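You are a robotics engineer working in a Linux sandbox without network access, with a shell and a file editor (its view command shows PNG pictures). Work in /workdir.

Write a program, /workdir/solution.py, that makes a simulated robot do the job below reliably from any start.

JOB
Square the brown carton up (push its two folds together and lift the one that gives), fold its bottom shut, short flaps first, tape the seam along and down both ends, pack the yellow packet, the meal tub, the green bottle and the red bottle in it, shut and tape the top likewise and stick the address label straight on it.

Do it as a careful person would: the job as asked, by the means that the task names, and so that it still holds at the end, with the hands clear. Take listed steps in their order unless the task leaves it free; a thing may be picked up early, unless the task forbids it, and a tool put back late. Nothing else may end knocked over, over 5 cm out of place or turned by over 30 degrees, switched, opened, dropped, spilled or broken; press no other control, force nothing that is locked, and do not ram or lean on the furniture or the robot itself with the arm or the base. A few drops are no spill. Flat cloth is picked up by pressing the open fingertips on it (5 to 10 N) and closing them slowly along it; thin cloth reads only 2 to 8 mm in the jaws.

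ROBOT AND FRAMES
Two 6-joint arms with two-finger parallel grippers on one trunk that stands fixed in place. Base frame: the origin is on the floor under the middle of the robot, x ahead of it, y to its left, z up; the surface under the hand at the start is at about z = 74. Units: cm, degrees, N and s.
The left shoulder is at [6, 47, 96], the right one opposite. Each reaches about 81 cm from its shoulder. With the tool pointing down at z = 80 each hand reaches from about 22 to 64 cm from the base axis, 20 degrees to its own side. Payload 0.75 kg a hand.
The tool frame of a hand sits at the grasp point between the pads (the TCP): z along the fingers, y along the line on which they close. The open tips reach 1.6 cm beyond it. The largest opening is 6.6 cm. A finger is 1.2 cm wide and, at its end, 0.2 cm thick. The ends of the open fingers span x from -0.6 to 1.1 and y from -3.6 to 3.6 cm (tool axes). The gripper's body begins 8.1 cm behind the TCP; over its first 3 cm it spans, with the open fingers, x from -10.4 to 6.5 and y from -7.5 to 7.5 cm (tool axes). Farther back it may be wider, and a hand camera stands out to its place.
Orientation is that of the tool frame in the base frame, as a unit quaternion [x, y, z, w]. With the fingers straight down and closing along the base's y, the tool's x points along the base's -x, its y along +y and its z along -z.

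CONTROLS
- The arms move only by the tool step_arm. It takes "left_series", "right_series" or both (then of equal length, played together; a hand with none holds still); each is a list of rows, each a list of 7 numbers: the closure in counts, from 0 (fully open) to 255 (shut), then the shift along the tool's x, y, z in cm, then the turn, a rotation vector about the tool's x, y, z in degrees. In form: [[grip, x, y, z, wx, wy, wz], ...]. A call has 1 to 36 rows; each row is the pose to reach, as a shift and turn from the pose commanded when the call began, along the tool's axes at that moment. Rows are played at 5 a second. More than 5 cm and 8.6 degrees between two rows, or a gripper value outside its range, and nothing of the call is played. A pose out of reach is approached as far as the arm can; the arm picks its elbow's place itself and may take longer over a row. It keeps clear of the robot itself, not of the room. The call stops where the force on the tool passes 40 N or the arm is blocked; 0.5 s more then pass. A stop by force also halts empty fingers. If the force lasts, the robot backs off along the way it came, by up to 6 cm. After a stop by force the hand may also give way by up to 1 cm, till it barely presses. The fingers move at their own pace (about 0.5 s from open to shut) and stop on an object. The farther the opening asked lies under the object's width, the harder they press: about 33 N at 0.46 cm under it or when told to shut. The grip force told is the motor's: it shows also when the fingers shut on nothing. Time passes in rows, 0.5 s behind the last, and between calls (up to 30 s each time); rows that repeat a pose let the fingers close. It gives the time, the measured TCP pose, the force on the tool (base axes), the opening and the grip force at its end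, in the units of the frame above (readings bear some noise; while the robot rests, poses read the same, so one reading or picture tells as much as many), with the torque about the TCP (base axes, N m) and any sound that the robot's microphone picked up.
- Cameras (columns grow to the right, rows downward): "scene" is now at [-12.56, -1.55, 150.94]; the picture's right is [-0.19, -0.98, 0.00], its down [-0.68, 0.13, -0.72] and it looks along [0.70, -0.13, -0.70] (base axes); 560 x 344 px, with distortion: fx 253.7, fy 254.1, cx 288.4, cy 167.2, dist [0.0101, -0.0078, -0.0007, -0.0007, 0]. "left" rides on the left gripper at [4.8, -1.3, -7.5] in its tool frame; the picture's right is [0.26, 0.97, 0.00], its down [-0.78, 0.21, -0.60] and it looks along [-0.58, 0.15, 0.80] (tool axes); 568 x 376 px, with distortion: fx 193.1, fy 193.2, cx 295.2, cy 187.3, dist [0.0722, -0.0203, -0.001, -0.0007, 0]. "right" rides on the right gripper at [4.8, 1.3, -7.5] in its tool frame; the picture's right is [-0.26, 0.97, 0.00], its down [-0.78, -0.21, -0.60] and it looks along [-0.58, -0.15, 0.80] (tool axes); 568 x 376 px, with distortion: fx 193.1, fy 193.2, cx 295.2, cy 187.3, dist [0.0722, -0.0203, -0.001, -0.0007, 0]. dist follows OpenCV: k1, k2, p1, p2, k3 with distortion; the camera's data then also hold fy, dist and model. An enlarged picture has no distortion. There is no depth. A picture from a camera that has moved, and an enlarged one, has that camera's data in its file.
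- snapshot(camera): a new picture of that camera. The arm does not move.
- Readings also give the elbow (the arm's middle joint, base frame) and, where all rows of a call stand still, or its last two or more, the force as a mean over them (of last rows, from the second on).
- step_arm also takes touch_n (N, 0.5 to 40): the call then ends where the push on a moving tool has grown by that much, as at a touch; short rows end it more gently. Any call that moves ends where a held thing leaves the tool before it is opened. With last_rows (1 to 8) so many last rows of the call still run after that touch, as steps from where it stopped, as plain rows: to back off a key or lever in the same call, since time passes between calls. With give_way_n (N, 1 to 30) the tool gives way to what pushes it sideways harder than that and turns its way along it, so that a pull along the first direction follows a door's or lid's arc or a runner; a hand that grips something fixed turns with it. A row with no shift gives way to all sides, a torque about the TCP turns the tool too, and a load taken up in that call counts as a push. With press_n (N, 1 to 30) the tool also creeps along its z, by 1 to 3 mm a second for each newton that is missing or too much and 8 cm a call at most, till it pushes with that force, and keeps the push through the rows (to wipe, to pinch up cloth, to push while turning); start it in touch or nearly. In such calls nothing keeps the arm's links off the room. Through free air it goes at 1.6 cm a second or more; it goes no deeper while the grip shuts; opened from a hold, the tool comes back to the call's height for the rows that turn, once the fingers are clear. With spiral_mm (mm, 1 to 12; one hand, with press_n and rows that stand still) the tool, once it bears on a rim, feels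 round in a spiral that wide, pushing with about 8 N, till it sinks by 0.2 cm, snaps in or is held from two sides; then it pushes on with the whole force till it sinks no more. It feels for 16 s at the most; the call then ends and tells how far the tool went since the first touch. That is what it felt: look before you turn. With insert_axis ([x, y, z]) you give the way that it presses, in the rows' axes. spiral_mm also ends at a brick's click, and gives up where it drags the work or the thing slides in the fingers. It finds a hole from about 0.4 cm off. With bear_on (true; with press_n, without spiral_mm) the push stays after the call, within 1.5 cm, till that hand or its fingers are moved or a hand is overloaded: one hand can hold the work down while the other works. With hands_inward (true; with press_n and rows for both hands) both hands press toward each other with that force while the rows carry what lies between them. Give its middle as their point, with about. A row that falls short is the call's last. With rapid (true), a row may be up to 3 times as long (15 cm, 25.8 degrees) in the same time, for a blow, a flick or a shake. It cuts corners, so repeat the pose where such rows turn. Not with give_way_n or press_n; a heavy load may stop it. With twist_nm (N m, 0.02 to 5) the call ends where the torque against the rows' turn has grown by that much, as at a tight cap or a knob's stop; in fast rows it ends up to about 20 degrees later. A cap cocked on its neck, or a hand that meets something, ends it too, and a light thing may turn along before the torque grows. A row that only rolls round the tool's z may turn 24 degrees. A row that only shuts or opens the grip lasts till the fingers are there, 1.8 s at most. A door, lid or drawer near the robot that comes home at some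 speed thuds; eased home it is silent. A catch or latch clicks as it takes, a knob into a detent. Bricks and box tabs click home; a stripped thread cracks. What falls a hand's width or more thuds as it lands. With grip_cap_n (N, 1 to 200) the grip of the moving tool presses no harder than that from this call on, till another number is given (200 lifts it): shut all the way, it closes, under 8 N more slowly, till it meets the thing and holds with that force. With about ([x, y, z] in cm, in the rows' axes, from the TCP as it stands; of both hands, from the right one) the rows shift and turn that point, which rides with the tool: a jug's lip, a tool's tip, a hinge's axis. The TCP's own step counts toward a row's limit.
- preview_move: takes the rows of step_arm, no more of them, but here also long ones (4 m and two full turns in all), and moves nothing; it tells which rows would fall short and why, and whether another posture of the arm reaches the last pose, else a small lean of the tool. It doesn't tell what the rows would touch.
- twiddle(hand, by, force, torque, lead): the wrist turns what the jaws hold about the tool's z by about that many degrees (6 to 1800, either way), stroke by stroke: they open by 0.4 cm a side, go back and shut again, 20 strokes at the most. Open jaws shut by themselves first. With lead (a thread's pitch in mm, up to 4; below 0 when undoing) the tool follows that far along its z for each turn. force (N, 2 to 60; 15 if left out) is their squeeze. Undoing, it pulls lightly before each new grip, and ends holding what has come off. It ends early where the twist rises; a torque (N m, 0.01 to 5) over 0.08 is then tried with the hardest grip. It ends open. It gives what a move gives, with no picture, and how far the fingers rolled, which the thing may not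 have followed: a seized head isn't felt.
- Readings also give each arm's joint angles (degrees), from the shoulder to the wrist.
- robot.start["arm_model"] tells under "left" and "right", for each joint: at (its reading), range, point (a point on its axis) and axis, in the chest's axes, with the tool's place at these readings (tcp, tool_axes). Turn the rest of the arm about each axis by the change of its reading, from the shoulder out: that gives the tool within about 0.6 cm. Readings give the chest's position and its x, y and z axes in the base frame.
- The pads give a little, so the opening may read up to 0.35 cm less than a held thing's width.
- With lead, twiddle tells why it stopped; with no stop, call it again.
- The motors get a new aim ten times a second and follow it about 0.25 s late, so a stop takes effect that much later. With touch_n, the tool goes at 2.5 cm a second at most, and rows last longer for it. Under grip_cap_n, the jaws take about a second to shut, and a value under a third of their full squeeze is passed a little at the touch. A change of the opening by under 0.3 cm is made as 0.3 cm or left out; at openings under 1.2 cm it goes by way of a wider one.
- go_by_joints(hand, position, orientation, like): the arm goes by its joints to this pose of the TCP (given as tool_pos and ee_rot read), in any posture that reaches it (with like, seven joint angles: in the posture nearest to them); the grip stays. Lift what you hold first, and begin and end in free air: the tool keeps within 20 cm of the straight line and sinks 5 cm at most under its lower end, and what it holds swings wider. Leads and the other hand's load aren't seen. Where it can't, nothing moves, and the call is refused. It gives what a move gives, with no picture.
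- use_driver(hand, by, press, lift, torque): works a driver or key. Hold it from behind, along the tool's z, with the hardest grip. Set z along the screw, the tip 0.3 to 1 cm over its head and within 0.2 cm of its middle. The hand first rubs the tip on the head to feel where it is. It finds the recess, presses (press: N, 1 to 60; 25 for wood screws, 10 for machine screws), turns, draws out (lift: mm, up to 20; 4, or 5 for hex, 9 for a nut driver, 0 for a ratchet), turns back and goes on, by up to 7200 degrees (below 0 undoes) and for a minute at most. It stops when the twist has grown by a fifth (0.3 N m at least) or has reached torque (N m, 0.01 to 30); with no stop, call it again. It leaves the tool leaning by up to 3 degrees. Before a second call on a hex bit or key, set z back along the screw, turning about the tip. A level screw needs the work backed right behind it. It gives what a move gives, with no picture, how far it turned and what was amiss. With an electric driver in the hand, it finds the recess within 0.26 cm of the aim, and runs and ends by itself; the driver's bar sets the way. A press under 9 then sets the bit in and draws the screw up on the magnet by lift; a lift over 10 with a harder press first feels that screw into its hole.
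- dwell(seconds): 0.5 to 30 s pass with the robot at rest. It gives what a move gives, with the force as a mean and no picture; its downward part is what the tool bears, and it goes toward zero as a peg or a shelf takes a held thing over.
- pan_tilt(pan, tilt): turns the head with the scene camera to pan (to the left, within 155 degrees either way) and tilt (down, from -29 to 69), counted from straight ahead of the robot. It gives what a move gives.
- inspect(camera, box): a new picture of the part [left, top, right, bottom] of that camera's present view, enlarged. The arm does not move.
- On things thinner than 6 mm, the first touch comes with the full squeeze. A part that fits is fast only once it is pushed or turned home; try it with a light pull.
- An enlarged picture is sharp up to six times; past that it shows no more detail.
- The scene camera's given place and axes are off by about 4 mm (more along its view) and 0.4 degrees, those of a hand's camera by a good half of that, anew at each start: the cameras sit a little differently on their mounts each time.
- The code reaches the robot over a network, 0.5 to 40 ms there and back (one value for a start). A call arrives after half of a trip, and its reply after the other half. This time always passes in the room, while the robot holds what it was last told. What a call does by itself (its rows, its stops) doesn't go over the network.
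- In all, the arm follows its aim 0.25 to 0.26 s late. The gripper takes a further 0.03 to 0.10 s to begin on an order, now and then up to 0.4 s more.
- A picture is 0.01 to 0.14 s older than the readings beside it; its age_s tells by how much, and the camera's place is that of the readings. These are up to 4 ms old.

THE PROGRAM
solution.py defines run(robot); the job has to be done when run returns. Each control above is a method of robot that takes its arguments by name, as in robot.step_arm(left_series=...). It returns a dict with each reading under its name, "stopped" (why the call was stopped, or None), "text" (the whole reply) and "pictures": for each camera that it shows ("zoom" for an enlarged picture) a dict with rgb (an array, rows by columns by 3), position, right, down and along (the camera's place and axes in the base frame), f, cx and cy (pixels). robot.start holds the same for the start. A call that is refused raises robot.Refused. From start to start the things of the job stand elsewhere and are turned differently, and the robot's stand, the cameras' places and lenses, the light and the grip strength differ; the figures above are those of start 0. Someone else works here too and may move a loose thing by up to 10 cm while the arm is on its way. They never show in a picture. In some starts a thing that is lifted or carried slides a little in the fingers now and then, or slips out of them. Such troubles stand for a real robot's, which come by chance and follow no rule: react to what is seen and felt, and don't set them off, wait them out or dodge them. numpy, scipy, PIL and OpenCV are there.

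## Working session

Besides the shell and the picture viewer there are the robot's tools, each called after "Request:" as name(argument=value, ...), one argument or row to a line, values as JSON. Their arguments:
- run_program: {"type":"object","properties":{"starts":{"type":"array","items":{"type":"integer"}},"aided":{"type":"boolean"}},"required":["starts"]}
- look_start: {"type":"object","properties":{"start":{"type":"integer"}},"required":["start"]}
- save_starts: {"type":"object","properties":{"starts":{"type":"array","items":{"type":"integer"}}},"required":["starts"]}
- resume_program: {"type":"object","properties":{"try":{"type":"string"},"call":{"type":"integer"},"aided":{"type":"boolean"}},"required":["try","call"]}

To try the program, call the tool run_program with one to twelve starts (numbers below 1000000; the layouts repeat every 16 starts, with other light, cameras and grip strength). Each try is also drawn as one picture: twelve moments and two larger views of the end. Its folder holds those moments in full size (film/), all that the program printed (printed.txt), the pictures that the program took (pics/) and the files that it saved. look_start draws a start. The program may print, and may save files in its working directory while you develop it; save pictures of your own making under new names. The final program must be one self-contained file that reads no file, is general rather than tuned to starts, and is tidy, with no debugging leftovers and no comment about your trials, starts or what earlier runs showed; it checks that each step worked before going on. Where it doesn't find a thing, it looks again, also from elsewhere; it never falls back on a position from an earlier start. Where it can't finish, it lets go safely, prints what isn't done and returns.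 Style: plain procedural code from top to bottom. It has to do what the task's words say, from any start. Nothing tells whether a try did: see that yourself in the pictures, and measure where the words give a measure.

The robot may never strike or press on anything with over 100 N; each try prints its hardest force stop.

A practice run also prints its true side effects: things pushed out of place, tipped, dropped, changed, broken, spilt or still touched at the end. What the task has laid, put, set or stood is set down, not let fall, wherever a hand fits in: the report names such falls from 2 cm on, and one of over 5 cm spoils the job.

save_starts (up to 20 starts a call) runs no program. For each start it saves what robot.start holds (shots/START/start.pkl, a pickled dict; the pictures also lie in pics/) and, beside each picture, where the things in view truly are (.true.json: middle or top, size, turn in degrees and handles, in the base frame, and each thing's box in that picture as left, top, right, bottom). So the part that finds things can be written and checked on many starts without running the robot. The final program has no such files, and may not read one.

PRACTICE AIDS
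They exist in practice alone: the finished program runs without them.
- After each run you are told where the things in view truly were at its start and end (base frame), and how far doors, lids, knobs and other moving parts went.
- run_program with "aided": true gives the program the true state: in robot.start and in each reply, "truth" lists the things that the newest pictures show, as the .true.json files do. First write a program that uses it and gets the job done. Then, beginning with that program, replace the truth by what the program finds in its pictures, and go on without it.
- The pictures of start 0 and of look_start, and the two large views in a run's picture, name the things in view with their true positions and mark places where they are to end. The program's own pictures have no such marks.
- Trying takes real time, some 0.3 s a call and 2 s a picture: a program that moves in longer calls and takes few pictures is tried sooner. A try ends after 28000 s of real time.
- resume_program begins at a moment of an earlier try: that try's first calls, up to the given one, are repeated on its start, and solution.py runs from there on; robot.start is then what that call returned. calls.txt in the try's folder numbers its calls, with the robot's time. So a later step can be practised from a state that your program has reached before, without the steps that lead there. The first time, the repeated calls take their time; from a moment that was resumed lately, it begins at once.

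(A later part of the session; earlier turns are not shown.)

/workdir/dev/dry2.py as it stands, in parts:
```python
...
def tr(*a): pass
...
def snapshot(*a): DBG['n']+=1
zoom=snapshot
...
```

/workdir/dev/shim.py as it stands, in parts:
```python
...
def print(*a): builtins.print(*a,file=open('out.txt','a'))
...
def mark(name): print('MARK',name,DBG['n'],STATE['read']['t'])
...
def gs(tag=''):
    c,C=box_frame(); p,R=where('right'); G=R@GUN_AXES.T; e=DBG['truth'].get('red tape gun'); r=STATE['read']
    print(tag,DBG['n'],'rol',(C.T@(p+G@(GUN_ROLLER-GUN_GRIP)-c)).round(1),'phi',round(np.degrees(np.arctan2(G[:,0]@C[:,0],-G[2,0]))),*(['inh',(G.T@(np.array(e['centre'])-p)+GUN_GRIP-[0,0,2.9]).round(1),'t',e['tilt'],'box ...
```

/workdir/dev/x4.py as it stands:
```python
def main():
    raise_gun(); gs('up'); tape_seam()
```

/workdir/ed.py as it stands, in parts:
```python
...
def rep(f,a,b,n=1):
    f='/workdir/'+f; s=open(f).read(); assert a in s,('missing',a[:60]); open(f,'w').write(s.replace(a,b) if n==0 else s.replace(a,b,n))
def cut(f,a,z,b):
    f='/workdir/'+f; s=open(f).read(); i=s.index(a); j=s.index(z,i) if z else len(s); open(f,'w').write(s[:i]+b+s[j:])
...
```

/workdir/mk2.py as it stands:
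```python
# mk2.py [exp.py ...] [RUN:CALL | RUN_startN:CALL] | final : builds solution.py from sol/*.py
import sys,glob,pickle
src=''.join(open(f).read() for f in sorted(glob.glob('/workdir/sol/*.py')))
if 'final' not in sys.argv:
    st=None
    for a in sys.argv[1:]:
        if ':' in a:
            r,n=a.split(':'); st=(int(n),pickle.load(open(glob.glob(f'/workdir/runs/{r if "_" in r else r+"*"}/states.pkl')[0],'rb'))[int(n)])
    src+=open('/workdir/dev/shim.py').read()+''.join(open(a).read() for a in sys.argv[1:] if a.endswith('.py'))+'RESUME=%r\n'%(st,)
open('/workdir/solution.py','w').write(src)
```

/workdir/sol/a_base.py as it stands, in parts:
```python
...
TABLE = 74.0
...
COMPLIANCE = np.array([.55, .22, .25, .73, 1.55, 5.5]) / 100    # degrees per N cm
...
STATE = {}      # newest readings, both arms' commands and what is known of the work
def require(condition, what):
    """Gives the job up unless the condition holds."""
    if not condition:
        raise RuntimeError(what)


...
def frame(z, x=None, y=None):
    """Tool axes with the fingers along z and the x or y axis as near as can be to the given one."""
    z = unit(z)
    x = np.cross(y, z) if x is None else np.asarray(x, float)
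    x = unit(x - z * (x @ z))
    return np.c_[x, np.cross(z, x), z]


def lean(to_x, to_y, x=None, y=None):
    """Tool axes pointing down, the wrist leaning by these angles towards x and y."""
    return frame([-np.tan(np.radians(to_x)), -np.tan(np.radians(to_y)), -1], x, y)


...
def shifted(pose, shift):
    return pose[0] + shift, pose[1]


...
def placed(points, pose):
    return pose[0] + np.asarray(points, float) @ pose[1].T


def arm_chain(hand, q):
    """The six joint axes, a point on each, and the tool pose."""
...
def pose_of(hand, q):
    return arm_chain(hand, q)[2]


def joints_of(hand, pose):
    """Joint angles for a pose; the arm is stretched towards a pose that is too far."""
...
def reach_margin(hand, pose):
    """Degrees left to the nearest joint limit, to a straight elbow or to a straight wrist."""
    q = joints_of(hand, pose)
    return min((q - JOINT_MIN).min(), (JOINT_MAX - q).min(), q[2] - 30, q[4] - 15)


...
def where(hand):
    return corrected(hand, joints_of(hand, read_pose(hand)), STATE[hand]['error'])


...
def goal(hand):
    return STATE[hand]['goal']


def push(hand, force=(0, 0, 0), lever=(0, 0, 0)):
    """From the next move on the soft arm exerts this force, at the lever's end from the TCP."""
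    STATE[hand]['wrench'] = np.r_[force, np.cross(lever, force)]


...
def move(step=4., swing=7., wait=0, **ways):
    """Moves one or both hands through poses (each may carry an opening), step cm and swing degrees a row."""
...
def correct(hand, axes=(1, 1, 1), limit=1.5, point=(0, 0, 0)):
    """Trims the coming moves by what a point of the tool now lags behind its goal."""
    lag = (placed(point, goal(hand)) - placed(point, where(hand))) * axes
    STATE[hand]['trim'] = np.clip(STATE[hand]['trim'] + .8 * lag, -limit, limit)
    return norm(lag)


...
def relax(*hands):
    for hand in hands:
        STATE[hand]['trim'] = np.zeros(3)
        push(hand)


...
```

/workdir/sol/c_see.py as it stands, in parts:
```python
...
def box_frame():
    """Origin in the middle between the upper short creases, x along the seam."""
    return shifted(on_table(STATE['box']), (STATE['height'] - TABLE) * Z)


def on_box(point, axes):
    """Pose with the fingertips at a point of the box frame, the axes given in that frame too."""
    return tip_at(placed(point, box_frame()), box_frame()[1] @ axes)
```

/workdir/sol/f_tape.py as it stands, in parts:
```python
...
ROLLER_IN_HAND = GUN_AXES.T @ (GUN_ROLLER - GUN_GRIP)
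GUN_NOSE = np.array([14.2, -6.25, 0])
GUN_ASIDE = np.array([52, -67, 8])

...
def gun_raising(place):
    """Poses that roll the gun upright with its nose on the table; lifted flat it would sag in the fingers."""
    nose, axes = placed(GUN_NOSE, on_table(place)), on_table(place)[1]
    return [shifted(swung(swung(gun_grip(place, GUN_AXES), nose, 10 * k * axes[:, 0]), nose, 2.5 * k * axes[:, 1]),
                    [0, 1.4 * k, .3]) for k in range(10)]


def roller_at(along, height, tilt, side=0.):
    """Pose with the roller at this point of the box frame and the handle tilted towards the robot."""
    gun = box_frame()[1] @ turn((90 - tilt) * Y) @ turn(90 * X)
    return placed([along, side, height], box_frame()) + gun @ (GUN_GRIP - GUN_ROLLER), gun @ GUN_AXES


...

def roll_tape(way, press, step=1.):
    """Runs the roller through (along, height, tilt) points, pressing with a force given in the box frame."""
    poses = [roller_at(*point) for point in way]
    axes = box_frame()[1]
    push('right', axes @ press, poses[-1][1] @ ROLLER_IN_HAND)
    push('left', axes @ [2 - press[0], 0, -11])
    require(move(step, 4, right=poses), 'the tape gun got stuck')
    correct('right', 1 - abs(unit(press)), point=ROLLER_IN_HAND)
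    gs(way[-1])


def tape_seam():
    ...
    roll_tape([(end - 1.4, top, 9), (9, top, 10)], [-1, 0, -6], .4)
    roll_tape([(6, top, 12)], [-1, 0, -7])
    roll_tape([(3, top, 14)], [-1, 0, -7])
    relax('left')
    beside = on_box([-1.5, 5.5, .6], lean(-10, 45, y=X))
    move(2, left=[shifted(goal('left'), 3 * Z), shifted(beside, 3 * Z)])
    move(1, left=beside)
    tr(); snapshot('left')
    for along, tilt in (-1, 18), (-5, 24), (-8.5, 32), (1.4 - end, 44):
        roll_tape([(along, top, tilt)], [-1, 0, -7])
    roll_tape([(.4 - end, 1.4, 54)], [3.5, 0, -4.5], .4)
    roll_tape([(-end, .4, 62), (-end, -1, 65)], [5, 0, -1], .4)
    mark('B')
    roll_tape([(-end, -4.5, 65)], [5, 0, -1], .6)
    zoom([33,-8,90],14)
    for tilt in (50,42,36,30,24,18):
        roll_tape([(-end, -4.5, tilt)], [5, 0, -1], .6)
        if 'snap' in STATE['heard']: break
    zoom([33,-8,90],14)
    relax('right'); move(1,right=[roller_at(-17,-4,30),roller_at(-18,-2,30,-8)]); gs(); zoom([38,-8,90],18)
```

```bash
cd /workdir && cat sol/c_see.py; cat dev/dry2.py; cat l.sh ed.py dev/o2.py
```

```text
# ---------------------------------------------------------------- finding things

def block(xs, ys, zs):
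    return np.array(list(itertools.product(xs, ys, zs)), float)


def drum(*rings, middle=(0, 0)):
    """Points on rings given as (radius, height)."""
    return np.array([[middle[0] + r * np.cos(a), middle[1] + r * np.sin(a), z]
                     for r, z in rings for a in np.arange(20) * np.pi / 10])


def bottle(colour):
    return [(colour, drum((2.1, 0), (2.1, 5.8), (1.2, 7))), ('any', drum((2.1, 1.4), (2.1, 3.9))),
            (colour, drum((2.1, 3.9), (2.1, 5.8), (1.2, 7))), ('white', drum((1.2, 7.1), (1.2, 8.5)))]


# Coloured convex parts, painted in this order, about the middle of each thing's footprint.
SHAPES = {
    'yellow packet': [('any', block((-3.75, 3.75), (-2.25, 2.25), (0, 3.5))),
                      ('yellow', block((-3.75, 3.75), (-2.25, 2.25), (3.5,)))],
    'meal tub': [('any', drum((2.6, 0), (2.6, 3.5))), ('blue', drum((2.75, 3.5), (2.75, 4.5)))],
    'green bottle': bottle('green'),
    'red bottle': bottle('red'),
    'label': [('dark', block((-2.8, 8.4), (-6, 6), (0, 7.4))), ('white', block((-5.7, 5.7), (-3.8, 3.8), (7.5,)))],
    'flat carton': [('card', block((-12.6, 12.6), (-37.1, .1), (.2, 1)))],
    'tape gun': [('tape', drum((5.35, .5), (5.35, 5.3), middle=(3.7, .9))),
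                 ('red', drum((3.6, 5.3), middle=(3.7, .9))),
                 ('red', block((-15.2, -2.6), (-2.7, -.7), (1.3, 4.5)))]}
YAWS = {'yellow packet': range(0, 180, 30), 'label': range(-60, 61, 15), 'flat carton': range(-60, 61, 10),
        'tape gun': range(-90, 91, 12)}
LONG, SHORT, DEEP, FLAP, BOARD = 22., 15., 9.8, 7.5, .35


def colour_masks(view):
    if 'masks' not in view:
        rgb = cv2.GaussianBlur(view['rgb'].astype(np.float32), (0, 0), .8) + 2
        red, blue, light = np.log(rgb[..., 0] / rgb[..., 1]), np.log(rgb[..., 2] / rgb[..., 1]), rgb.max(2)
        table = (red < -.06) & (red > -.45) & (blue < -.15)
        grey = (abs(red) < .22) & (blue > red - .62) & (blue < .25) & ~table
        white = grey & (light > 1.25 * (np.median(light[table]) if table.sum() > 500 else 85))
        view['masks'] = dict(
            table=table, white=white, dark=(grey & ~white) | (light < 18), any=~table,
            card=(red > .17) & (red < .7) & (blue < -.33) & (blue > -.75 - red) & (light > 18) & ~grey,
            tape=(red > .42) & (red < .9) & (blue < -.65 - red),
            yellow=(red > .1) & (red < .47) & (blue < -1.05) & (light > 70),
            red=red > .9, blue=(blue > .3) & (red < -.3), green=(red < -.45) & (blue < -.1))
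    return view['masks']


def colour_score(view, colour):
    """Per pixel, how well it agrees with a part of this colour; dark pixels may be an arm in the way."""
    masks = colour_masks(view)
    if colour == 'any':
        return np.where(masks['table'], -.5, .2).astype(np.float32)
    return np.select([masks[colour], masks['dark'], masks['table']], [1, -.1, -1], -.5).astype(np.float32)


def agreement(view, parts):
    """Sum of the pixel scores under the painted parts, and the number of these pixels."""
    scores = view.setdefault('scores', {})
    colours = list({colour: 0 for colour, _ in parts})
    canvas = np.zeros(view['rgb'].shape[:2], np.uint8)
    for colour, points in parts:
        outline = cv2.convexHull(np.rint(project(view, points) * 16).astype(np.int32))
        cv2.fillConvexPoly(canvas, outline, colours.index(colour) + 1, cv2.LINE_8, 4)
    left, top, width, height = cv2.boundingRect(canvas)
    window = np.s_[top:top + height, left:left + width]
    for colour in set(colours) - set(scores):
        scores[colour] = colour_score(view, colour)
    total = sum(scores[colour][window][canvas[window] == k + 1].sum() for k, colour in enumerate(colours))
    return float(total), cv2.countNonZero(canvas)


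def fit(views, model, start, steps):
    """The model's numbers that best explain the pictures, and the mean pixel score (1 at best)."""
    def score(numbers):
        parts = model(numbers)
        return np.sum([agreement(view, parts) for view in views], 0)

    best, top = np.array(start, float), score(start)
    chance = np.random.default_rng(0)
    for size in .62 ** np.arange(9):
        for directions in np.eye(len(best)), np.linalg.qr(chance.normal(size=(len(best),) * 2))[0]:
            for stride in np.r_[directions, -directions] * steps * size:
                for _ in range(6):
                    trial = score(best + stride)
                    if trial[0] <= top[0]:
                        break
                    best, top = best + stride, trial
    return best, top[0] / max(top[1], 1)


def on_table(place):
    return np.array([place[0], place[1], TABLE]), turn(place[2] * Z)


def standing(shape, place):
    return [(colour, placed(points, on_table(place))) for colour, points in shape]


def search(view, name, middle, span):
    """Best place (x, y, yaw) of a thing within span of the middle, and its score."""
    shape, yaws = SHAPES[name], YAWS.get(name, [0])
    grid = block(*[np.arange(m - s, m + s + .1, .8) for m, s in zip(middle, span)], (0,))
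    chance = np.random.default_rng(0)
    probes = [(colour, chance.dirichlet([2 / len(points)] * len(points), 40) @ points)
              for colour, points in shape if colour != 'any']
    trials = []
    for yaw in yaws:
        total = np.zeros(len(grid))
        for colour, points in standing(probes, (0, 0, yaw)):
            pixels = project(view, grid[:, None] + points).astype(np.float32)
            hits = cv2.remap(colour_masks(view)[colour].astype(np.float32), pixels, None, cv2.INTER_NEAREST)
            total += np.log(hits.mean(1) + .05)
        place = np.r_[grid[total.argmax(), :2], yaw]
        trials.append((agreement(view, standing(shape, place))[0], tuple(place)))
    return fit([view], lambda place: standing(shape, place), max(trials)[1], [1.5, 1.5, 8 * (len(yaws) > 1)])


def lying_carton(place):
    """The unfolded carton on its side, from its left fold's (x, y, yaw) and the angle at that fold."""
    up = SHORT * np.array([0, -np.cos(np.radians(place[3])), np.sin(np.radians(place[3]))])
    corners = np.array([0 * Y, -LONG * Y, up - LONG * Y, up]) + BOARD * Z
    parts = []
    for k, half in enumerate(DEEP / 2 + FLAP + np.array([.4, 0, .4, 0])):
        edge = corners[[k, (k + 1) % 4]]
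        edge = edge + BOARD * unit(np.cross(X, edge[1] - edge[0]))
        parts.append(('card', np.r_[edge - half * X, edge + half * X]))
    return standing(parts, place)


def upright_carton(numbers, height):
    """The carton with its upper short creases at this height: x, y, yaw, skew, far, left, near, right flap."""
    skew = np.radians(numbers[3])
    across = SHORT / 2 * np.array([np.sin(skew), np.cos(skew), 0])
    corners = np.array([a * LONG / 2 * X + b * across for a, b in ((1, -1), (1, 1), (-1, 1), (-1, -1))])
    parts = []
    for k, fold in enumerate(np.radians(np.clip(numbers[4:], -80, 90))):
        edge = corners[[k, (k + 1) % 4]]
        outward = unit(np.cross(edge[1] - edge[0], Z))
        foot = edge + BOARD * outward
        crease = foot + (height - TABLE + .4 * (k % 2)) * Z
        parts.append(('card', np.r_[foot + .6 * (1 - k % 2) * Z, crease]))
        parts.append(('card', np.r_[crease, crease + FLAP * (np.cos(fold) * Z - np.sin(fold) * outward)]))
    return standing(parts, numbers)


def find(name):
    """Place of a thing on the table, by the head camera; turns the head if it is not seen at once."""
    for pan in (PAN, PAN + 30, PAN - 30):
        if pan != PAN:
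            call('pan_tilt', pan=pan, tilt=TILT)
        place, _ = search(snapshot('scene'), name, (47, -21), (24, 60))
        size = max(norm(points).max() for _, points in SHAPES[name])
        view = zoom(placed(SHAPES[name][0][1].mean(0), on_table(place)), min(12 + size, 29))
        place, score = fit([view], lambda p: standing(SHAPES[name], p), place, [1, 1, 4 * (name in YAWS)])
        if pan != PAN:
            call('pan_tilt', pan=PAN, tilt=TILT)
            snapshot('scene')
        if score > .2:
            return place
    require(False, f'the {name} was not found')


def hover(hand, name, pose_over):
    """Brings the hand to pose_over(place) and returns the place once the hand's camera confirms it."""
    place = find(name)
    for _ in range(6):
        travel(hand, pose_over(place))
        seen, score = search(snapshot(hand), name, place[:2], (13, 13))
        if score < .2:
            withdraw(hand)
            seen = find(name)
        elif norm(seen[:2] - place[:2]) < 1.5 and abs(wrap(seen[2] - place[2], 180)) < 15:
            return seen
        place = seen
    require(False, f'the {name} could not be approached')


def see_lying(guess):
    view = zoom(placed([0, -15, 7], on_table(guess)), 32)
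    return max((fit([view], lying_carton, np.r_[guess[:3], angle], [2, 4, 5, 10]) for angle in (2, 85)),
               key=lambda found: agreement(view, lying_carton(found[0]))[0])[0]


def see_box(flaps=None, steps=(1.5, 1.5, 5, 4)):
    """Updates the standing carton's place; its flaps are about as given (far, left, near, right)."""
    box, height = STATE['box'], STATE['height']
    view = zoom([box[0], box[1], (TABLE + height) / 2 + 3], 32)
    start = np.r_[box[:4], box[4:] if flaps is None else flaps]
    start, _ = fit([view], lambda n: upright_carton(n, height), start, [*steps, 0, 0, 0, 0])
    STATE['box'], score = fit([view], lambda n: upright_carton(n, height), start, [.5, .5, 2, steps[3] / 2, 6, 6, 6, 6])
    require(score > .3, 'the carton is not standing as it should')


def box_frame():
    """Origin in the middle between the upper short creases, x along the seam."""
    return shifted(on_table(STATE['box']), (STATE['height'] - TABLE) * Z)


def on_box(point, axes):
    """Pose with the fingertips at a point of the box frame, the axes given in that frame too."""
    return tip_at(placed(point, box_frame()), box_frame()[1] @ axes)


# kinematic dry run of solution.py (new stack)
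import os,builtins,sys; src=open('/workdir/solution.py').read(); os.makedirs('/tmp/dry',exist_ok=True); os.chdir('/tmp/dry')
exec(src)
def print(*a):
    if a and (str(a[0]) in('REACH','MARK') or 'Error' in str(a[0])): builtins.print(*a)
def tr(*a): pass
sh=gs=tr
PL={'tape gun':[52,-66,8],'flat carton':[44,-7,0],'label':[58,18,0],'yellow packet':[48,30,70],'meal tub':[40,18,0],'green bottle':[48,22,0],'red bottle':[52,12,0]}
def find(n): return np.array(PL[n],float)
def search(v,n,*a): return find(n),1
def snapshot(*a): DBG['n']+=1
zoom=snapshot
def see_lying(g): DBG['n']+=1; return np.r_[g[:3]+[0,2,0],86]
def see_box(*a,**k): DBG['n']+=1
def gap(h): return .3 if STATE[h]['gap']<.1 and not any('gun' in f.name or 'tape' in f.name for f in traceback.extract_stack()) else 2.2
def bx(x,y,z): return np.stack(np.meshgrid(*[np.linspace(*r,int(abs(r[1]-r[0])/1.)+2) for r in(x,y,z)]),-1).reshape(-1,3)
def cloud(g):
    P=[bx((-3,3),(-6,6),(-10,-8.1)),bx((-10.4,-6),(-2.2,2.2),(-13,-10)),bx((-6,3),(-2.5,2.5),(-16,-12)),bx((-2.5,2.5),(-3,3),(-22,-10)),bx((4.5,6.5),(-2,2),(-9.5,-7.5))]
    for t in np.linspace(0,1,10):
        for s in(1,-1): P.append(bx((-.4-2.6*t,.9+2.1*t),(s*g/2,s*(g/2+.3+3.5*t)),(1.6-9*t,1.6-9*t)))
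    return np.vstack(P)
class Fake:
    start={}
    def __getattr__(s,name):
        def f(**kw):
            r=dict(STATE['read'],stopped=None,text='',truth=None); P={}
            if name!='step_arm': return r
            for h in HANDS:
                p,R=pose_of(h,STATE[h]['sent'])
                P[h]=[(p+R@w[1:4],R@turn(w[4:]),w[0]) for w in kw[h+'_series']]
                r[h+'_tool_pos']=P[h][-1][0]; r[h+'_ee_rot']=Rotation.from_matrix(P[h][-1][1]).as_quat()
            d=zm=99
            for i in range(len(P[h])-1,-1,-3):
                Q=[placed(cloud(6.6*(1-P[h][i][2]/255)),corrected(h,joints_of(h,P[h][i]),STATE[h]['error'])) for h in HANDS]
                d=min(d,cKDTree(Q[0]).query(Q[1],distance_upper_bound=5)[0].min()); zm=min(zm,np.vstack(Q)[:,2].min()-74)
            if d<2.5 or zm<-.3: builtins.print('CLEAR',DBG['n']+1,[f'{f.name}:{f.lineno}' for f in traceback.extract_stack() if f.name not in('play','move','run','main','<module>','call','f')],'hands',round(d,1),'table',round(zm,1))
            return r
        return f
run(Fake())
#!/bin/bash
# l.sh [N last views | list of numbers] : out.txt of newest run + mosaic
cd /workdir; d=$(ls -d runs/*/ | tail -1); cat $d/out.txt; tail -5 $d/printed.txt
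[ -n "$1" ] && python3 - $d "$@" <<'P'
exec(open('dev/o2.py').read()); d=sys.argv[1]; fs=sorted(glob.glob(d+'v*.png'))[-int(sys.argv[2]):]; k=float(sys.argv[3]) if sys.argv[3:] else .8
print([f[-8:-4] for f in fs]); mos([cv2.imread(f) for f in fs],min(3 if len(fs)!=4 else 2,len(fs)),k)
P
true
# helper: rep(file, old, new) / between(file, start, end, new)
def rep(f,a,b,n=1):
    f='/workdir/'+f; s=open(f).read(); assert a in s,('missing',a[:60]); open(f,'w').write(s.replace(a,b) if n==0 else s.replace(a,b,n))
def cut(f,a,z,b):
    f='/workdir/'+f; s=open(f).read(); i=s.index(a); j=s.index(z,i) if z else len(s); open(f,'w').write(s[:i]+b+s[j:])
A,B,C,D,E,F,G,H=['sol/'+n+'.py' for n in 'a_base b_cal c_see d_carton e_flaps f_tape g_pack h_label'.split()]
import glob,pickle,sys,time
exec(''.join(open(f).read() for f in sorted(glob.glob('/workdir/sol/*.py'))))
np.set_printoptions(precision=2,suppress=True,linewidth=200)
def ld(f): return pickle.load(open(f,'rb'))
def rd(r): return sorted(glob.glob(f'/workdir/runs/{r}' if '_' in r else f'/workdir/runs/{r}_*'))
def state(d,n=None):
    s=ld(d+'/states.pkl'); a,t=pickle.loads(s[max(s) if n is None else n]); STATE.clear(); STATE.update(a); return t
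def view(d,n):
    v=ld(f'{d}/v{n:03d}.pk'); v['rgb']=cv2.imread(f'{d}/v{n:03d}.png')[...,::-1].copy()
    v['pose']=camera_pose(v,STATE[v['hand']]['error'] if v['hand'] else STATE['scene_error']); return v
def draw(v,parts,col=(255,255,0),im=None):
    im=v['rgb'][...,::-1].copy() if im is None else im
    for p in parts: cv2.polylines(im,[cv2.convexHull((project(v,p)*16).round().astype('i4'))],True,col,1,cv2.LINE_AA,4)
    return im
def mos(ims,cols,k=1):
    ims=[cv2.resize(i if i.ndim==3 else cv2.cvtColor(i,cv2.COLOR_GRAY2BGR),(int(560*k),int(344*k)),interpolation=cv2.INTER_AREA) for i in ims]; ims+=[ims[0]*0]*(-len(ims)%cols)
    cv2.imwrite('/workdir/pics/m.png',np.vstack([np.hstack(ims[i:i+cols]) for i in range(0,len(ims),cols)]))
```

```bash
cd /workdir && cat > /tmp/a.py <<'E'
exec(open('dev/o2.py').read())
STATE['height']=TABLE+17.8
end=12.55
for H in (17.8,10.25):
  STATE['height']=TABLE+H
  for lam in (0,5,10):
    GUN_AXES=lean(-lam,0,x=-X)
    for b in ((42.5,-8.5,-3),(42.5,-8.5,-10),(44.5,-9.5,-3),(44.5,-9.5,-10),(44.5,-9.5,4)):
        STATE['box']=np.r_[b,0,0,0,0,0]
        way=[(end+2,-5,7),(end,.4,7),(3,2,14),(-5,2,24),(1.4-end,2,40),(-end,0,54),(-end,-4.5,54),(-end,-4.5,25)]
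        Q=np.array([joints_of('right',roller_at(*w)) for w in way])
        print(H,lam,b,'marg',np.round([reach_margin('right',roller_at(*w)) for w in way]).astype(int),'q5',Q[:,3].round().astype(int),'q6min',Q[:,4].min().round())
for lam in (0,5,10):
    GUN_AXES=lean(-lam,0,x=-X)
    for g in ((52,-67,8),(48.8,-66,-10),(48,-66,0),(46,-66,0),(46,-66,-15)):
        print(lam,g,np.round([reach_margin('right',p) for p in gun_raising(np.array(g,float))]).astype(int))
E
python3 /tmp/a.py
```

```text
17.8 0 (42.5, -8.5, -3) marg [25 32 47 41 32 26 22 42] q5 [ 96  95 102 112 129 148 152 130] q6min 47.0
17.8 0 (42.5, -8.5, -10) marg [31 38 40 32 24  7  5 29] q5 [101  99 108 121 147 167 169 145] q6min 39.0
17.8 0 (44.5, -9.5, -3) marg [21 27 49 43 35 32 28 44] q5 [ 95  93 100 109 124 142 146 126] q6min 50.0
17.8 0 (44.5, -9.5, -10) marg [28 35 42 35 26 14 11 34] q5 [ 99  97 105 117 140 160 163 140] q6min 41.0
17.8 0 (44.5, -9.5, 4) marg [ 4 11 47 52 44 32 29 45] q5 [ 91  90  96 102 112 125 129 114] q6min 61.0
17.8 5 (42.5, -8.5, -3) marg [26 32 44 35 24 19 15 34] q5 [ 90  88  96 107 129 155 159 128] q6min 39.0
17.8 5 (42.5, -8.5, -10) marg [33 39 36 25 16 -3 -3 27] q5 [ 95  92 101 116 150 177 177 145] q6min 31.0
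17.8 5 (44.5, -9.5, -3) marg [22 25 46 38 27 27 22 36] q5 [ 89  87  94 104 124 147 152 124] q6min 42.0
17.8 5 (44.5, -9.5, -10) marg [29 36 38 28 18  5  3 29] q5 [ 93  90  99 112 142 169 171 139] q6min 33.0
17.8 5 (44.5, -9.5, 4) marg [ 3  8 49 47 38 31 28 45] q5 [ 85  84  91  98 110 128 134 111] q6min 53.0
17.8 10 (42.5, -8.5, -3) marg [27 30 40 29 15  9  6 26] q5 [ 84  82  89 100 129 165 168 126] q6min 30.0
17.8 10 (42.5, -8.5, -10) marg [34 40 32 19  7  3  1 18] q5 [  88   85   93  108  156 -171 -173  144] q6min 22.0
17.8 10 (44.5, -9.5, -3) marg [21 23 43 33 19 19 14 29] q5 [ 82  80  88  98 122 155 160 121] q6min 34.0
17.8 10 (44.5, -9.5, -10) marg [30 35 35 22  9 -6 -6 20] q5 [  86   83   92  105  145 -180 -180  137] q6min 24.0
17.8 10 (44.5, -9.5, 4) marg [ 1  5 50 43 31 30 27 39] q5 [ 79  78  85  93 108 132 139 108] q6min 45.0
10.25 0 (42.5, -8.5, -3) marg [18 27 47 47 35 20 19 37] q5 [100  99 108 120 139 154 155 137] q6min 59.0
10.25 0 (42.5, -8.5, -10) marg [24 33 45 41 19  5  4 23] q5 [106 105 115 131 155 169 170 151] q6min 54.0
10.25 0 (44.5, -9.5, -3) marg [15 24 45 49 38 26 24 41] q5 [ 98  97 106 116 134 148 150 132] q6min 61.0
10.25 0 (44.5, -9.5, -10) marg [21 30 46 42 25 10  9 28] q5 [103 102 113 127 149 164 165 146] q6min 55.0
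10.25 0 (44.5, -9.5, 4) marg [ 6 17 41 54 38 28 29 42] q5 [ 93  93 100 108 120 131 133 119] q6min 69.0
10.25 5 (42.5, -8.5, -3) marg [20 29 46 41 32 13 11 37] q5 [ 95  94 103 117 142 161 163 137] q6min 51.0
10.25 5 (42.5, -8.5, -10) marg [26 34 39 33 14 -3 -4 21] q5 [101  99 111 129 160 177 178 153] q6min 46.0
10.25 5 (44.5, -9.5, -3) marg [17 25 47 43 37 19 17 40] q5 [ 93  92 101 114 136 155 157 132] q6min 53.0
10.25 5 (44.5, -9.5, -10) marg [23 31 41 35 21  3  2 27] q5 [ 98  97 108 125 153 171 172 147] q6min 47.0
10.25 5 (44.5, -9.5, 4) marg [ 8 18 43 50 37 27 27 41] q5 [ 88  88  96 105 121 137 139 119] q6min 61.0
10.25 10 (42.5, -8.5, -3) marg [22 30 41 34 28  5  4 36] q5 [ 89  88  98 114 145 169 170 138] q6min 43.0
10.25 10 (42.5, -8.5, -10) marg [28 36 34 26  8  0  0 19] q5 [  95   92  105  126  166 -174 -174  155] q6min 38.0
10.25 10 (44.5, -9.5, -3) marg [19 27 43 36 30 12 10 39] q5 [ 87  86  96 110 139 162 164 133] q6min 45.0
10.25 10 (44.5, -9.5, -10) marg [25 33 36 28 16 -6 -6 25] q5 [  92   90  102  122  158 -180 -180  149] q6min 40.0
10.25 10 (44.5, -9.5, 4) marg [10 18 45 45 36 26 25 40] q5 [ 83  82  91 102 122 143 146 118] q6min 54.0
0 (52, -67, 8) [ 29  26  22  16  10   1 -11 -11 -12 -15]
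0 (48.8, -66, -10) [31 34 32 30 26 22 19 15 12 10]
0 (48, -66, 0) [31 34 31 27 23 18 14  9  6  3]
0 (46, -66, 0) [29 36 34 30 26 21 17 11  7  4]
0 (46, -66, -15) [28 37 37 35 32 28 25 21 18 15]
5 (52, -67, 8) [ 31  28  25  20  14   7  -1 -11 -12 -15]
5 (48.8, -66, -10) [24 35 35 32 29 25 22 18 15 13]
5 (48, -66, 0) [25 36 33 30 26 21 17 13 10  7]
5 (46, -66, 0) [23 36 36 32 28 24 20 16 12  9]
5 (46, -66, -15) [21 31 39 37 34 31 27 24 21 18]
10 (52, -67, 8) [26 30 27 22 17 11  5  0 -4 -6]
10 (48.8, -66, -10) [17 29 37 35 31 28 25 21 18 16]
10 (48, -66, 0) [19 32 35 32 28 24 20 16 13 10]
10 (46, -66, 0) [17 30 38 34 31 26 22 19 15 13]
10 (46, -66, -15) [14 24 35 39 37 33 30 27 24 21]
```

```bash
cd /workdir && python3 - <<'E'
from ed import *
rep(F,"GUN_ASIDE = np.array([52, -67, 8])","GUN_ASIDE = np.array([48, -66, -8])")
rep(F,"(-8.5, 32), (1.4 - end, 44)","(-8.5, 30), (1.4 - end, 38)")
rep(F,"(.4 - end, 1.4, 54)","(.4 - end, 1.4, 46)")
rep(F,"(-end, .4, 62), (-end, -1, 65)","(-end, .4, 52), (-end, -1, 54)")
rep(F,"(-end, -4.5, 65)","(-end, -4.5, 54)")
rep(F,"(50,42,36,30,24,18)","(44,38,32,26,20)")
rep('dev/dry2.py',"[52,-66,8]","[48.8,-66,-10]")
E
python3 mk2.py dev/x4.py 057:159 && python3 dev/dry2.py
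```

```text
CLEAR 177 ['tape_seam:994'] hands 2.0 table 20.8
MARK B 185 287.9
```

Request:
resume_program(
  try="057_start0",
  call=159,
  aided=true,
)

```text
start 0: the program ran to its end; ended at 350 s after 35 calls; force stops 0; side effects: order front bottom is still touched; order gun is still touched; picture: runs/060_start0/film.png
truly, at the start (base frame, cm): yellow packet middle [48.5, 30.7, 75.7], turned -106.0 degrees; brown carton inside top [42.3, -5.0, 81.8], turned -105.0 degrees; meal tub middle [40.2, 18.0, 76.2], turned 96.0 degrees; green bottle middle [47.9, 21.9, 78.2], turned -126.0 degrees; red bottle middle [52.5, 12.1, 78.2], turned -118.0 degrees; address label middle [62.0, 21.0, 81.5], turned -93.0 degrees; brown carton back bottom flap middle [34.1, -18.2, 75.1], turned to 0.0 degrees (shut 90.0, open 0.0); brown carton front bottom flap middle [38.1, -3.8, 74.2], turned to 0.0 degrees (shut 90.0, open 0.0); brown carton back wall middle [42.9, -20.7, 75.1], turned to 178.0 degrees (shut 90.0, open 0.0); brown carton left bottom flap middle [39.4, -0.5, 74.8], turned to 0.0 degrees (shut 90.0, open 0.0); brown carton left wall middle [47.8, -2.8, 74.8], turned to 2.0 degrees (shut 90.0, open 0.0); brown carton back top flap middle [51.7, -23.1, 75.1], turned to 0.0 degrees (shut 90.0, open 0.0); brown carton front top flap middle [55.7, -8.6, 74.2], turned to 0.0 degrees (shut 90.0, open 0.0); brown carton left top flap middle [56.2, -5.1, 74.8], turned to 0.0 degrees (shut 90.0, open 0.0); label feeder middle [64.5, 20.8, 77.7], turned -93.0 degrees
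truly, at the end (base frame, cm): brown carton middle [43.4, -0.1, 86.9], turned 177.0 degrees; yellow packet middle [48.5, 30.7, 75.7], turned -106.0 degrees; brown carton inside top [43.0, -7.7, 91.6], turned 177.0 degrees; meal tub middle [40.2, 18.0, 76.2], turned 96.0 degrees; green bottle middle [47.9, 21.9, 78.2], turned -126.0 degrees; red bottle middle [52.5, 12.1, 78.2], turned -118.0 degrees; address label middle [62.0, 21.0, 81.5], turned -93.0 degrees; brown carton front bottom flap middle [43.2, -3.9, 92.2], turned to 90.3 degrees (shut 90.0, open 0.0); red tape gun middle [21.5, -14.8, 104.5], turned 3.0 degrees; brown carton right bottom flap middle [35.3, -7.5, 91.8], turned to 90.0 degrees (shut 90.0, open 0.0); brown carton back bottom flap middle [42.1, -11.6, 92.2], turned to 90.3 degrees (shut 90.0, open 0.0); brown carton left bottom flap middle [50.0, -8.0, 91.8], turned to 90.0 degrees (shut 90.0, open 0.0); brown carton right wall middle [31.5, -7.1, 86.9], turned to 87.4 degrees (shut 90.0, open 0.0); brown carton back wall middle [41.9, -15.4, 86.9], turned to 92.6 degrees (shut 90.0, open 0.0); brown carton left wall middle [53.8, -8.4, 86.9], turned to 87.4 degrees (shut 90.0, open 0.0); brown carton front top flap middle [43.4, -0.1, 77.8], turned to 0.6 degrees (shut 90.0, open 0.0)
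truly, parts that move: brown carton back bottom flap turns from 90 (shut) to 0 (open) degrees: 0 at the start, 0 to 90.3 on the way, 90.3 at the end; brown carton front bottom flap turns from 90 (shut) to 0 (open) degrees: 0 at the start, -0.1 to 90.3 on the way, 90.3 at the end; brown carton back wall turns from 90 (shut) to 0 (open) degrees: 178 at the start, 45 to 178 on the way, 92.6 at the end; brown carton left bottom flap turns from 90 (shut) to 0 (open) degrees: 0 at the start, -0.1 to 90 on the way, 90 at the end; brown carton left wall turns from 90 (shut) to 0 (open) degrees: 2 at the start, 2 to 135 on the way, 87.4 at the end; brown carton back top flap turns from 90 (shut) to 0 (open) degrees: 0 at the start, -0.6 to 2.6 on the way, 1.8 at the end; brown carton front top flap turns from 90 (shut) to 0 (open) degrees: 0 at the start, -0.7 to 0.6 on the way, 0.6 at the end; brown carton left top flap turns from 90 (shut) to 0 (open) degrees: 0 at the start, 0 to 0 on the way, -0 at the end
```

```bash
cd /workdir && ./l.sh 4 1
```

```text
hover 163 tape gun [ 49.1 -66.2 -10.5] err [ 0.3 -0.2] 0
up 170 rol [ 16.2 -14.4  -2.4] phi 8 inh [-0.2  0.4  0.2] t 92 box [ 0.1 -0.1 -0.1] F [-12  -2  -4] T 0.04 g 2.19 
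(12.549999999999999, -5, 7) 173 rol [11.8 -0.4 -5.9] phi 4 inh [-0.2  0.5  0.1] t 92 box [ 0.1 -0.1 -0.1] F [ 7  1 -8] T -0.86 g 2.19 
(12.549999999999999, -2.5, 7) 174 rol [11.7 -0.1 -2.8] phi 3 inh [-0.2  0.6  0.2] t 92 box [ 0.1 -0.1 -0.1] F [ 4  0 -9] T -0.5 g 2.19 
(12.549999999999999, 0.4, 7) 175 rol [11.2  0.2  0.7] phi 3 inh [-0.2  0.6  0.2] t 92 box [ 0.1 -0.1 -0.1] F [ 4  1 -7] T -0.23 g 2.19 
(12.149999999999999, 1.5, 8) 176 rol [11.4 -0.2  0.6] phi 5 inh [-0.3  0.6  0.1] t 91 box [ 0.1 -0.1 -0.1] F [14  6 -3] T 0.03 g 2.19 
(9, 2.0, 10) 177 rol [9.  0.  1.5] phi 8 inh [-0.1  0.5  0.2] t 91 box [ 0.1 -0.1 -0.1] F [12  5  0] T 0.15 g 2.19 
(6, 2.0, 12) 178 rol [ 5.9 -0.1  1.5] phi 11 inh [-0.2  0.5  0.2] t 91 box [ 0.1 -0.1 -0.1] F [10  5 -1] T 0.12 g 2.19 
(3, 2.0, 14) 179 rol [ 3.  -0.1  1.5] phi 12 inh [-0.2  0.5  0.1] t 91 box [ 0.1 -0.1 -0.1] F [ 9  4 -2] T 0.11 g 2.19 
 181 bb=89 fb=89 rb=89 ton [43.4, -0.3, 86.9] y177 t90
(-1, 2.0, 18) 183 rol [-1.4  0.1  1.6] phi 16 inh [-0.2  0.4  0.1] t 91 box [ 0.1 -0.2 -0.1] F [ 9  5 -1] T 0.14 g 2.19 
(-5, 2.0, 24) 184 rol [-5.2  0.   1.6] phi 22 inh [-0.2  0.4  0.1] t 91 box [ 0.1 -0.2 -0.1] F [ 7  5 -2] T 0.1 g 2.19 
HEARD 185 snap
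(-8.5, 2.0, 30) 185 rol [-8.6 -0.1  1.6] phi 28 inh [-0.2  0.5  0.1] t 91 box [ 0.1 -0.2 -0.1] F [ 5  6 -2] T 0.17 g 2.19 snap
(-11.149999999999999, 2.0, 38) 186 rol [-11.2  -0.1   1.6] phi 35 inh [-0.1  0.4 -0. ] t 90 box [ 0.1 -0.2 -0.1] F [ 5  6 -1] T 0.08 g 2.19 
(-12.149999999999999, 1.4, 46) 187 rol [-10.   -0.4   2.4] phi 48 inh [-0.   0.4 -0. ] t 90 box [ 0.1 -0.2 -0.1] F [ 5  5 -3] T 0.06 g 2.19 
(-12.549999999999999, -1, 54) 188 rol [-10.1   0.6   1.9] phi 60 inh [-0.   0.2  0. ] t 91 box [ 0.1 -0.1 -0.1] F [2 0 3] T -0.18 g 2.19 
MARK B 188 343.2
(-12.549999999999999, -4.5, 54) 189 rol [-10.    1.1  -1.8] phi 62 inh [-0.4  1.   0.1] t 90 box [ 0.1 -0.1 -0.1] F [ 1 -1  8] T -1.24 g 2.46 rip
(-12.549999999999999, -4.5, 44) 191 rol [-9.5  0.6 -1.6] phi 53 inh [-0.4  1.1  0.1] t 91 box [ 0.1 -0.1 -0.1] F [-1 -1  4] T -1.37 g 2.48 rip
HEARD 193 rip, snap
 193 rol [-18.   -7.9  -1.8] phi 31 inh [0.4 0.1 0.1] t 92 box [ 0.1 -0.1 -0.1] F [ 2  5 -7] T 0.16 g 2.24 rip, snap
END 194 real 161
['v182', 'v190', 'v192', 'v194']
```

View /workdir/pics/m.png

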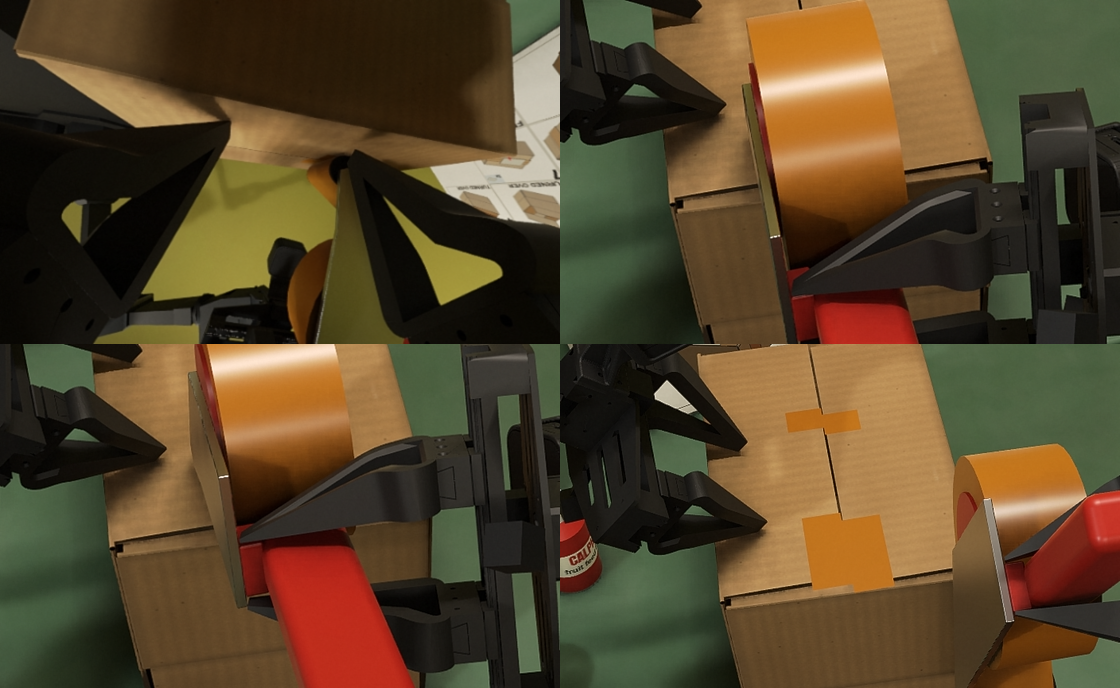

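```bash
cd /workdir && for r in 058 059; do echo == $r; cut -c1-150 runs/${r}_*/out.txt; done; tail -12 runs/057_*/out.txt | cut -c1-150; ls runs/059_*/; cat dev/x3.py
```

```text
== 058
 171 rol [14.9 -0.3 -4.2] phi 8 inh [ 0.5  0.4 -0. ] t 93 box [ 0.1 -0.1 -0.1] F [ 1  0 -1] T 0.22 g 2.19 
 171 bb=90 fb=90 rb=90 ton [43.4, -0.1, 86.9] y177 t90
 173 rol [11.3 -0.6 -5.3] phi 1 inh [-0.   0.6 -0. ] t 91 box [ 0.1 -0.1 -0.1] F [ 8  1 -8] T -1.0 g 2.24 
HEARD 174 rip, rip
rolled 174 rol [11.1 -0.3 -1.5] phi 2 inh [-0.   0.6 -0. ] t 92 box [ 0.1 -0.1 -0.1] F [-10  -6  -8] T -0.77 g 2.24 rip, rip
REACH right 175 main:1044 [ 22.  52.  23.  57.  72. 108.] 60.3
off 175 rol [17.1 -0.4 -1. ] phi 9 inh [ 0.3  0.5 -0. ] t 93 box [ 0.1 -0.1 -0.1] F [ 3  1 -2] T 0.22 g 2.19 
END 175 real 34
== 059
(12.55, -5, 7) 173 rol [12.3 -0.3 -5.9] phi 6 inh [-0.   0.4  0.1] t 92 box [ 0.1 -0.1 -0.1] F [ 2  0 -9] T -0.29 g 2.19 
(12.55, -4, 7) 174 rol [12.2 -0.3 -4.2] phi 5 inh [-0.   0.4  0.1] t 91 box [ 0.1 -0.1 -0.1] F [ 4  2 -9] T -0.6 g 2.19 
(12.55, -3, 7) 175 rol [12.1 -0.3 -3.2] phi 4 inh [0.  0.5 0. ] t 91 box [ 0.1 -0.1 -0.1] F [ 3 -1 -9] T -0.75 g 2.19 rip
REACH right 176 main:1086 [ 24.  46.  20.  54.  76. 116.] 60.4
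HEARD 176 snap
 176 rol [13.6 -0.   6.8] phi 10 inh [-0.1  0.7 -0.1] t 92 box [ 0.1 -0.1 -0.1] F [ 4  1 -6] T 0.05 g 2.19 snap
 178 rol [7.4 0.3 5.4] phi 15 inh [ 0.   0.5 -0. ] t 91 box [ 0.1 -0.1 -0.1] F [12  7  0] T 0.24 g 2.19 
0 180 rol [7.3 0.3 4.1] phi 0 inh [-0.   0.4  0. ] t 92 box [ 0.1 -0.1 -0.1] F [-13  -7  -8] T -0.06 g 2.19 
 182 rol [ 9.4 -7.8  9.4] phi 10 inh [0.1 0.5 0. ] t 92 box [ 0.1 -0.1 -0.1] F [13  5  1] T 0.19 g 2.19 
END 183 real 52
2 176 rol [12.2 -0.4 -5.4] phi 6 inh [ 0.5  0.5 -0. ] t 93 box [ 0.1 -0.1 -0.1] F [17  8 -4] T -0.46 g 2.19 
off 177 rol [16.2 -0.2 -4.2] phi 8 inh [0.5 0.4 0. ] t 94 box [ 0.1 -0.1 -0.1] F [-15  -8  -7] T 0.06 g 2.19 
4 179 rol [11.6 -0.6 -5.3] phi 5 inh [ 0.5  0.5 -0.1] t 94 box [ 0.1 -0.1 -0.1] F [ 9  3 -8] T -0.86 g 2.19 
off 180 rol [16.3 -0.2 -4.4] phi 8 inh [ 0.6  0.4 -0.1] t 94 box [ 0.1 -0.1 -0.1] F [-3 -2 -3] T 0.12 g 2.19 
6 182 rol [10.9 -0.4 -5.4] phi 4 inh [ 0.5  0.6 -0. ] t 94 box [ 0.1 -0.1 -0.1] F [18  7 -4] T -1.21 g 2.24 
off 183 rol [16.2 -0.1 -4.3] phi 8 inh [ 0.6  0.4 -0.1] t 95 box [ 0.1 -0.1 -0.1] F [-16  -7  -8] T 0.06 g 2.19 
8 185 rol [ 9.4 -0.3 -5.2] phi 1 inh [ 0.4  1.1 -0.2] t 94 box [ 0.1 -0.1 -0.1] F [16  6 -6] T -0.85 g 2.35 
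off 186 rol [16.3 -0.2 -4.3] phi 8 inh [ 1.   0.6 -0.2] t 96 box [ 0.1 -0.1 -0.1] F [-17  -7  -7] T 0.05 g 2.19 
10 188 rol [ 8.7 -0.3 -5.3] phi -1 inh [ 0.7  1.2 -0.3] t 95 box [-0.5  0.2  0.9] F [13  4 -6] T -1.25 g 2.32 
off 189 rol [16.2 -0.1 -4.3] phi 8 inh [ 1.2  0.6 -0.3] t 96 box [-0.5  0.2  0.9] F [-15  -7  -7] T 0.05 g 2.16 
 189 bb=90 fb=90 lb=90 lw=87 rb=90 ton [42.6, 0.2, 86.9] y178 t90
END 189 real 494
calls.txt
film
film.png
log.pkl
out.txt
pics
printed.txt
solution.py
states.pkl
v177.pk
v177.png
v179.pk
v179.png
v181.pk
v181.png
v183.pk
v183.png
def main():
    p=square_up(); stand_up(p); mark('up'); shut_flaps(); mark('shut')
    raise_gun(); gs('up')
    RO=GUN_AXES.T@(GUN_ROLLER-GUN_GRIP)
    move(2,right=roller_at(14.5,-4.5,8),wait=1); gs(); correct('right',point=RO); move(right=goal('right')); gs('A'); mark('A')
    zoom([52,-10,95],22); snapshot('right'); snapshot('left')
    for f in (2,4,6,8,10):
        p=roller_at(12.55,-4.5,8); move(.5,right=p); push('right',-f*box_frame()[1][:,0],p[1]@RO); push('left',f*box_frame()[1][:,0]-11*Z); move(right=p,wait=3); gs(f)
        push('right'); push('left',-11*Z); STATE['heard']=''; move(.5,right=roller_at(16,-4.5,8)); gs('off')
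        if 'rip' in STATE['heard']: break
    tr()
```

```bash
cd /workdir && python3 - <<'E'
from ed import *
cut(F,"def roll_tape(",None,'''def roller_place():
    origin, axes = box_frame()
    return axes.T @ (placed(ROLLER_IN_HAND, where('right')) - origin)


def roll_tape(*way, step=.6):
    """Runs the roller through points (along, height, tilt, force along, force upward) of the box frame."""
    poses, seam = [], box_frame()[1][:, 0]
    for along, height, tilt, level, upward in way:
        q = joints_of('right', roller_at(along, height, tilt))
        axes, points, pose = arm_chain('right', q)
        torque = np.cross(axes, placed(ROLLER_IN_HAND, pose) - points) @ (level * seam + upward * Z)
        poses.append(pose_of('right', q + COMPLIANCE * torque))
    push('left', (1 - .6 * level) * seam - 14 * Z)
    require(move(step, 3, right=poses), 'the tape gun got stuck')
    STATE['right']['trim'] -= .6 * roller_place()[1] * np.cross(Z, seam)
    gs(way[-1])


def tape_seam():
    """Tapes up the far end, along the seam and down the near end, and cuts the tape there."""
    end, top = 12.5, 1.7
    move(2, wait=1, right=roller_at(end + 2, -4, 9))
    correct('right', point=ROLLER_IN_HAND)
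    STATE['heard'] = ''
    roll_tape((end, -5, 9, 0, 0), (end, -5, 9, -6, 0))
    roll_tape((end, -2.5, 9, -6, 0), step=.4)
    roll_tape((end, 1, 9, -6, 0), step=.4)
    roll_tape((9, top, 10, -1, -8), step=.4)
    roll_tape((7, top, 12, -1, -12), (3, top, 14, -1, -12))
    relax('left')
    beside = on_box([-1.5, 5.5, .6], lean(-10, 45, y=X))
    move(2, left=[shifted(goal('left'), 3 * Z), shifted(beside, 3 * Z)])
    move(1, left=beside)
    tr(); snapshot('left')
    for along, tilt in (-1, 18), (-5, 24), (-9.5, 34):
        roll_tape((along, top, tilt, -1, -12), step=1)
    for along in -12, -13, -14:
        roll_tape((along, top, 46, -1, -12), step=1)
        if roller_place()[2] < .7:
            break
    mark('B')
    roll_tape((-end, -.8, 52, 2, 0), (-end, -1, 54, 7, 0))
    roll_tape((-end, -4.5, 54, 7, -1))
    zoom([33,-8,90],14)
    for tilt in (44,38,32,26,20):
        roll_tape((-end, -4.5, tilt, 6, -1), step=1)
        if 'snap' in STATE['heard']: break
    zoom([33,-8,90],14)
    relax('right'); move(1,right=[roller_at(-17,-4,30),roller_at(-18,-2,30,-8)]); gs(); zoom([38,-8,90],18)


''')
E
python3 mk2.py dev/x4.py 057:159 && python3 dev/dry2.py; echo 'def main():
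    tape_seam()' > dev/x5.py; python3 mk2.py dev/x5.py 060:170
```

```text
CLEAR 174 ['tape_seam:999'] hands 1.7 table 20.8
MARK B 180 287.9
```

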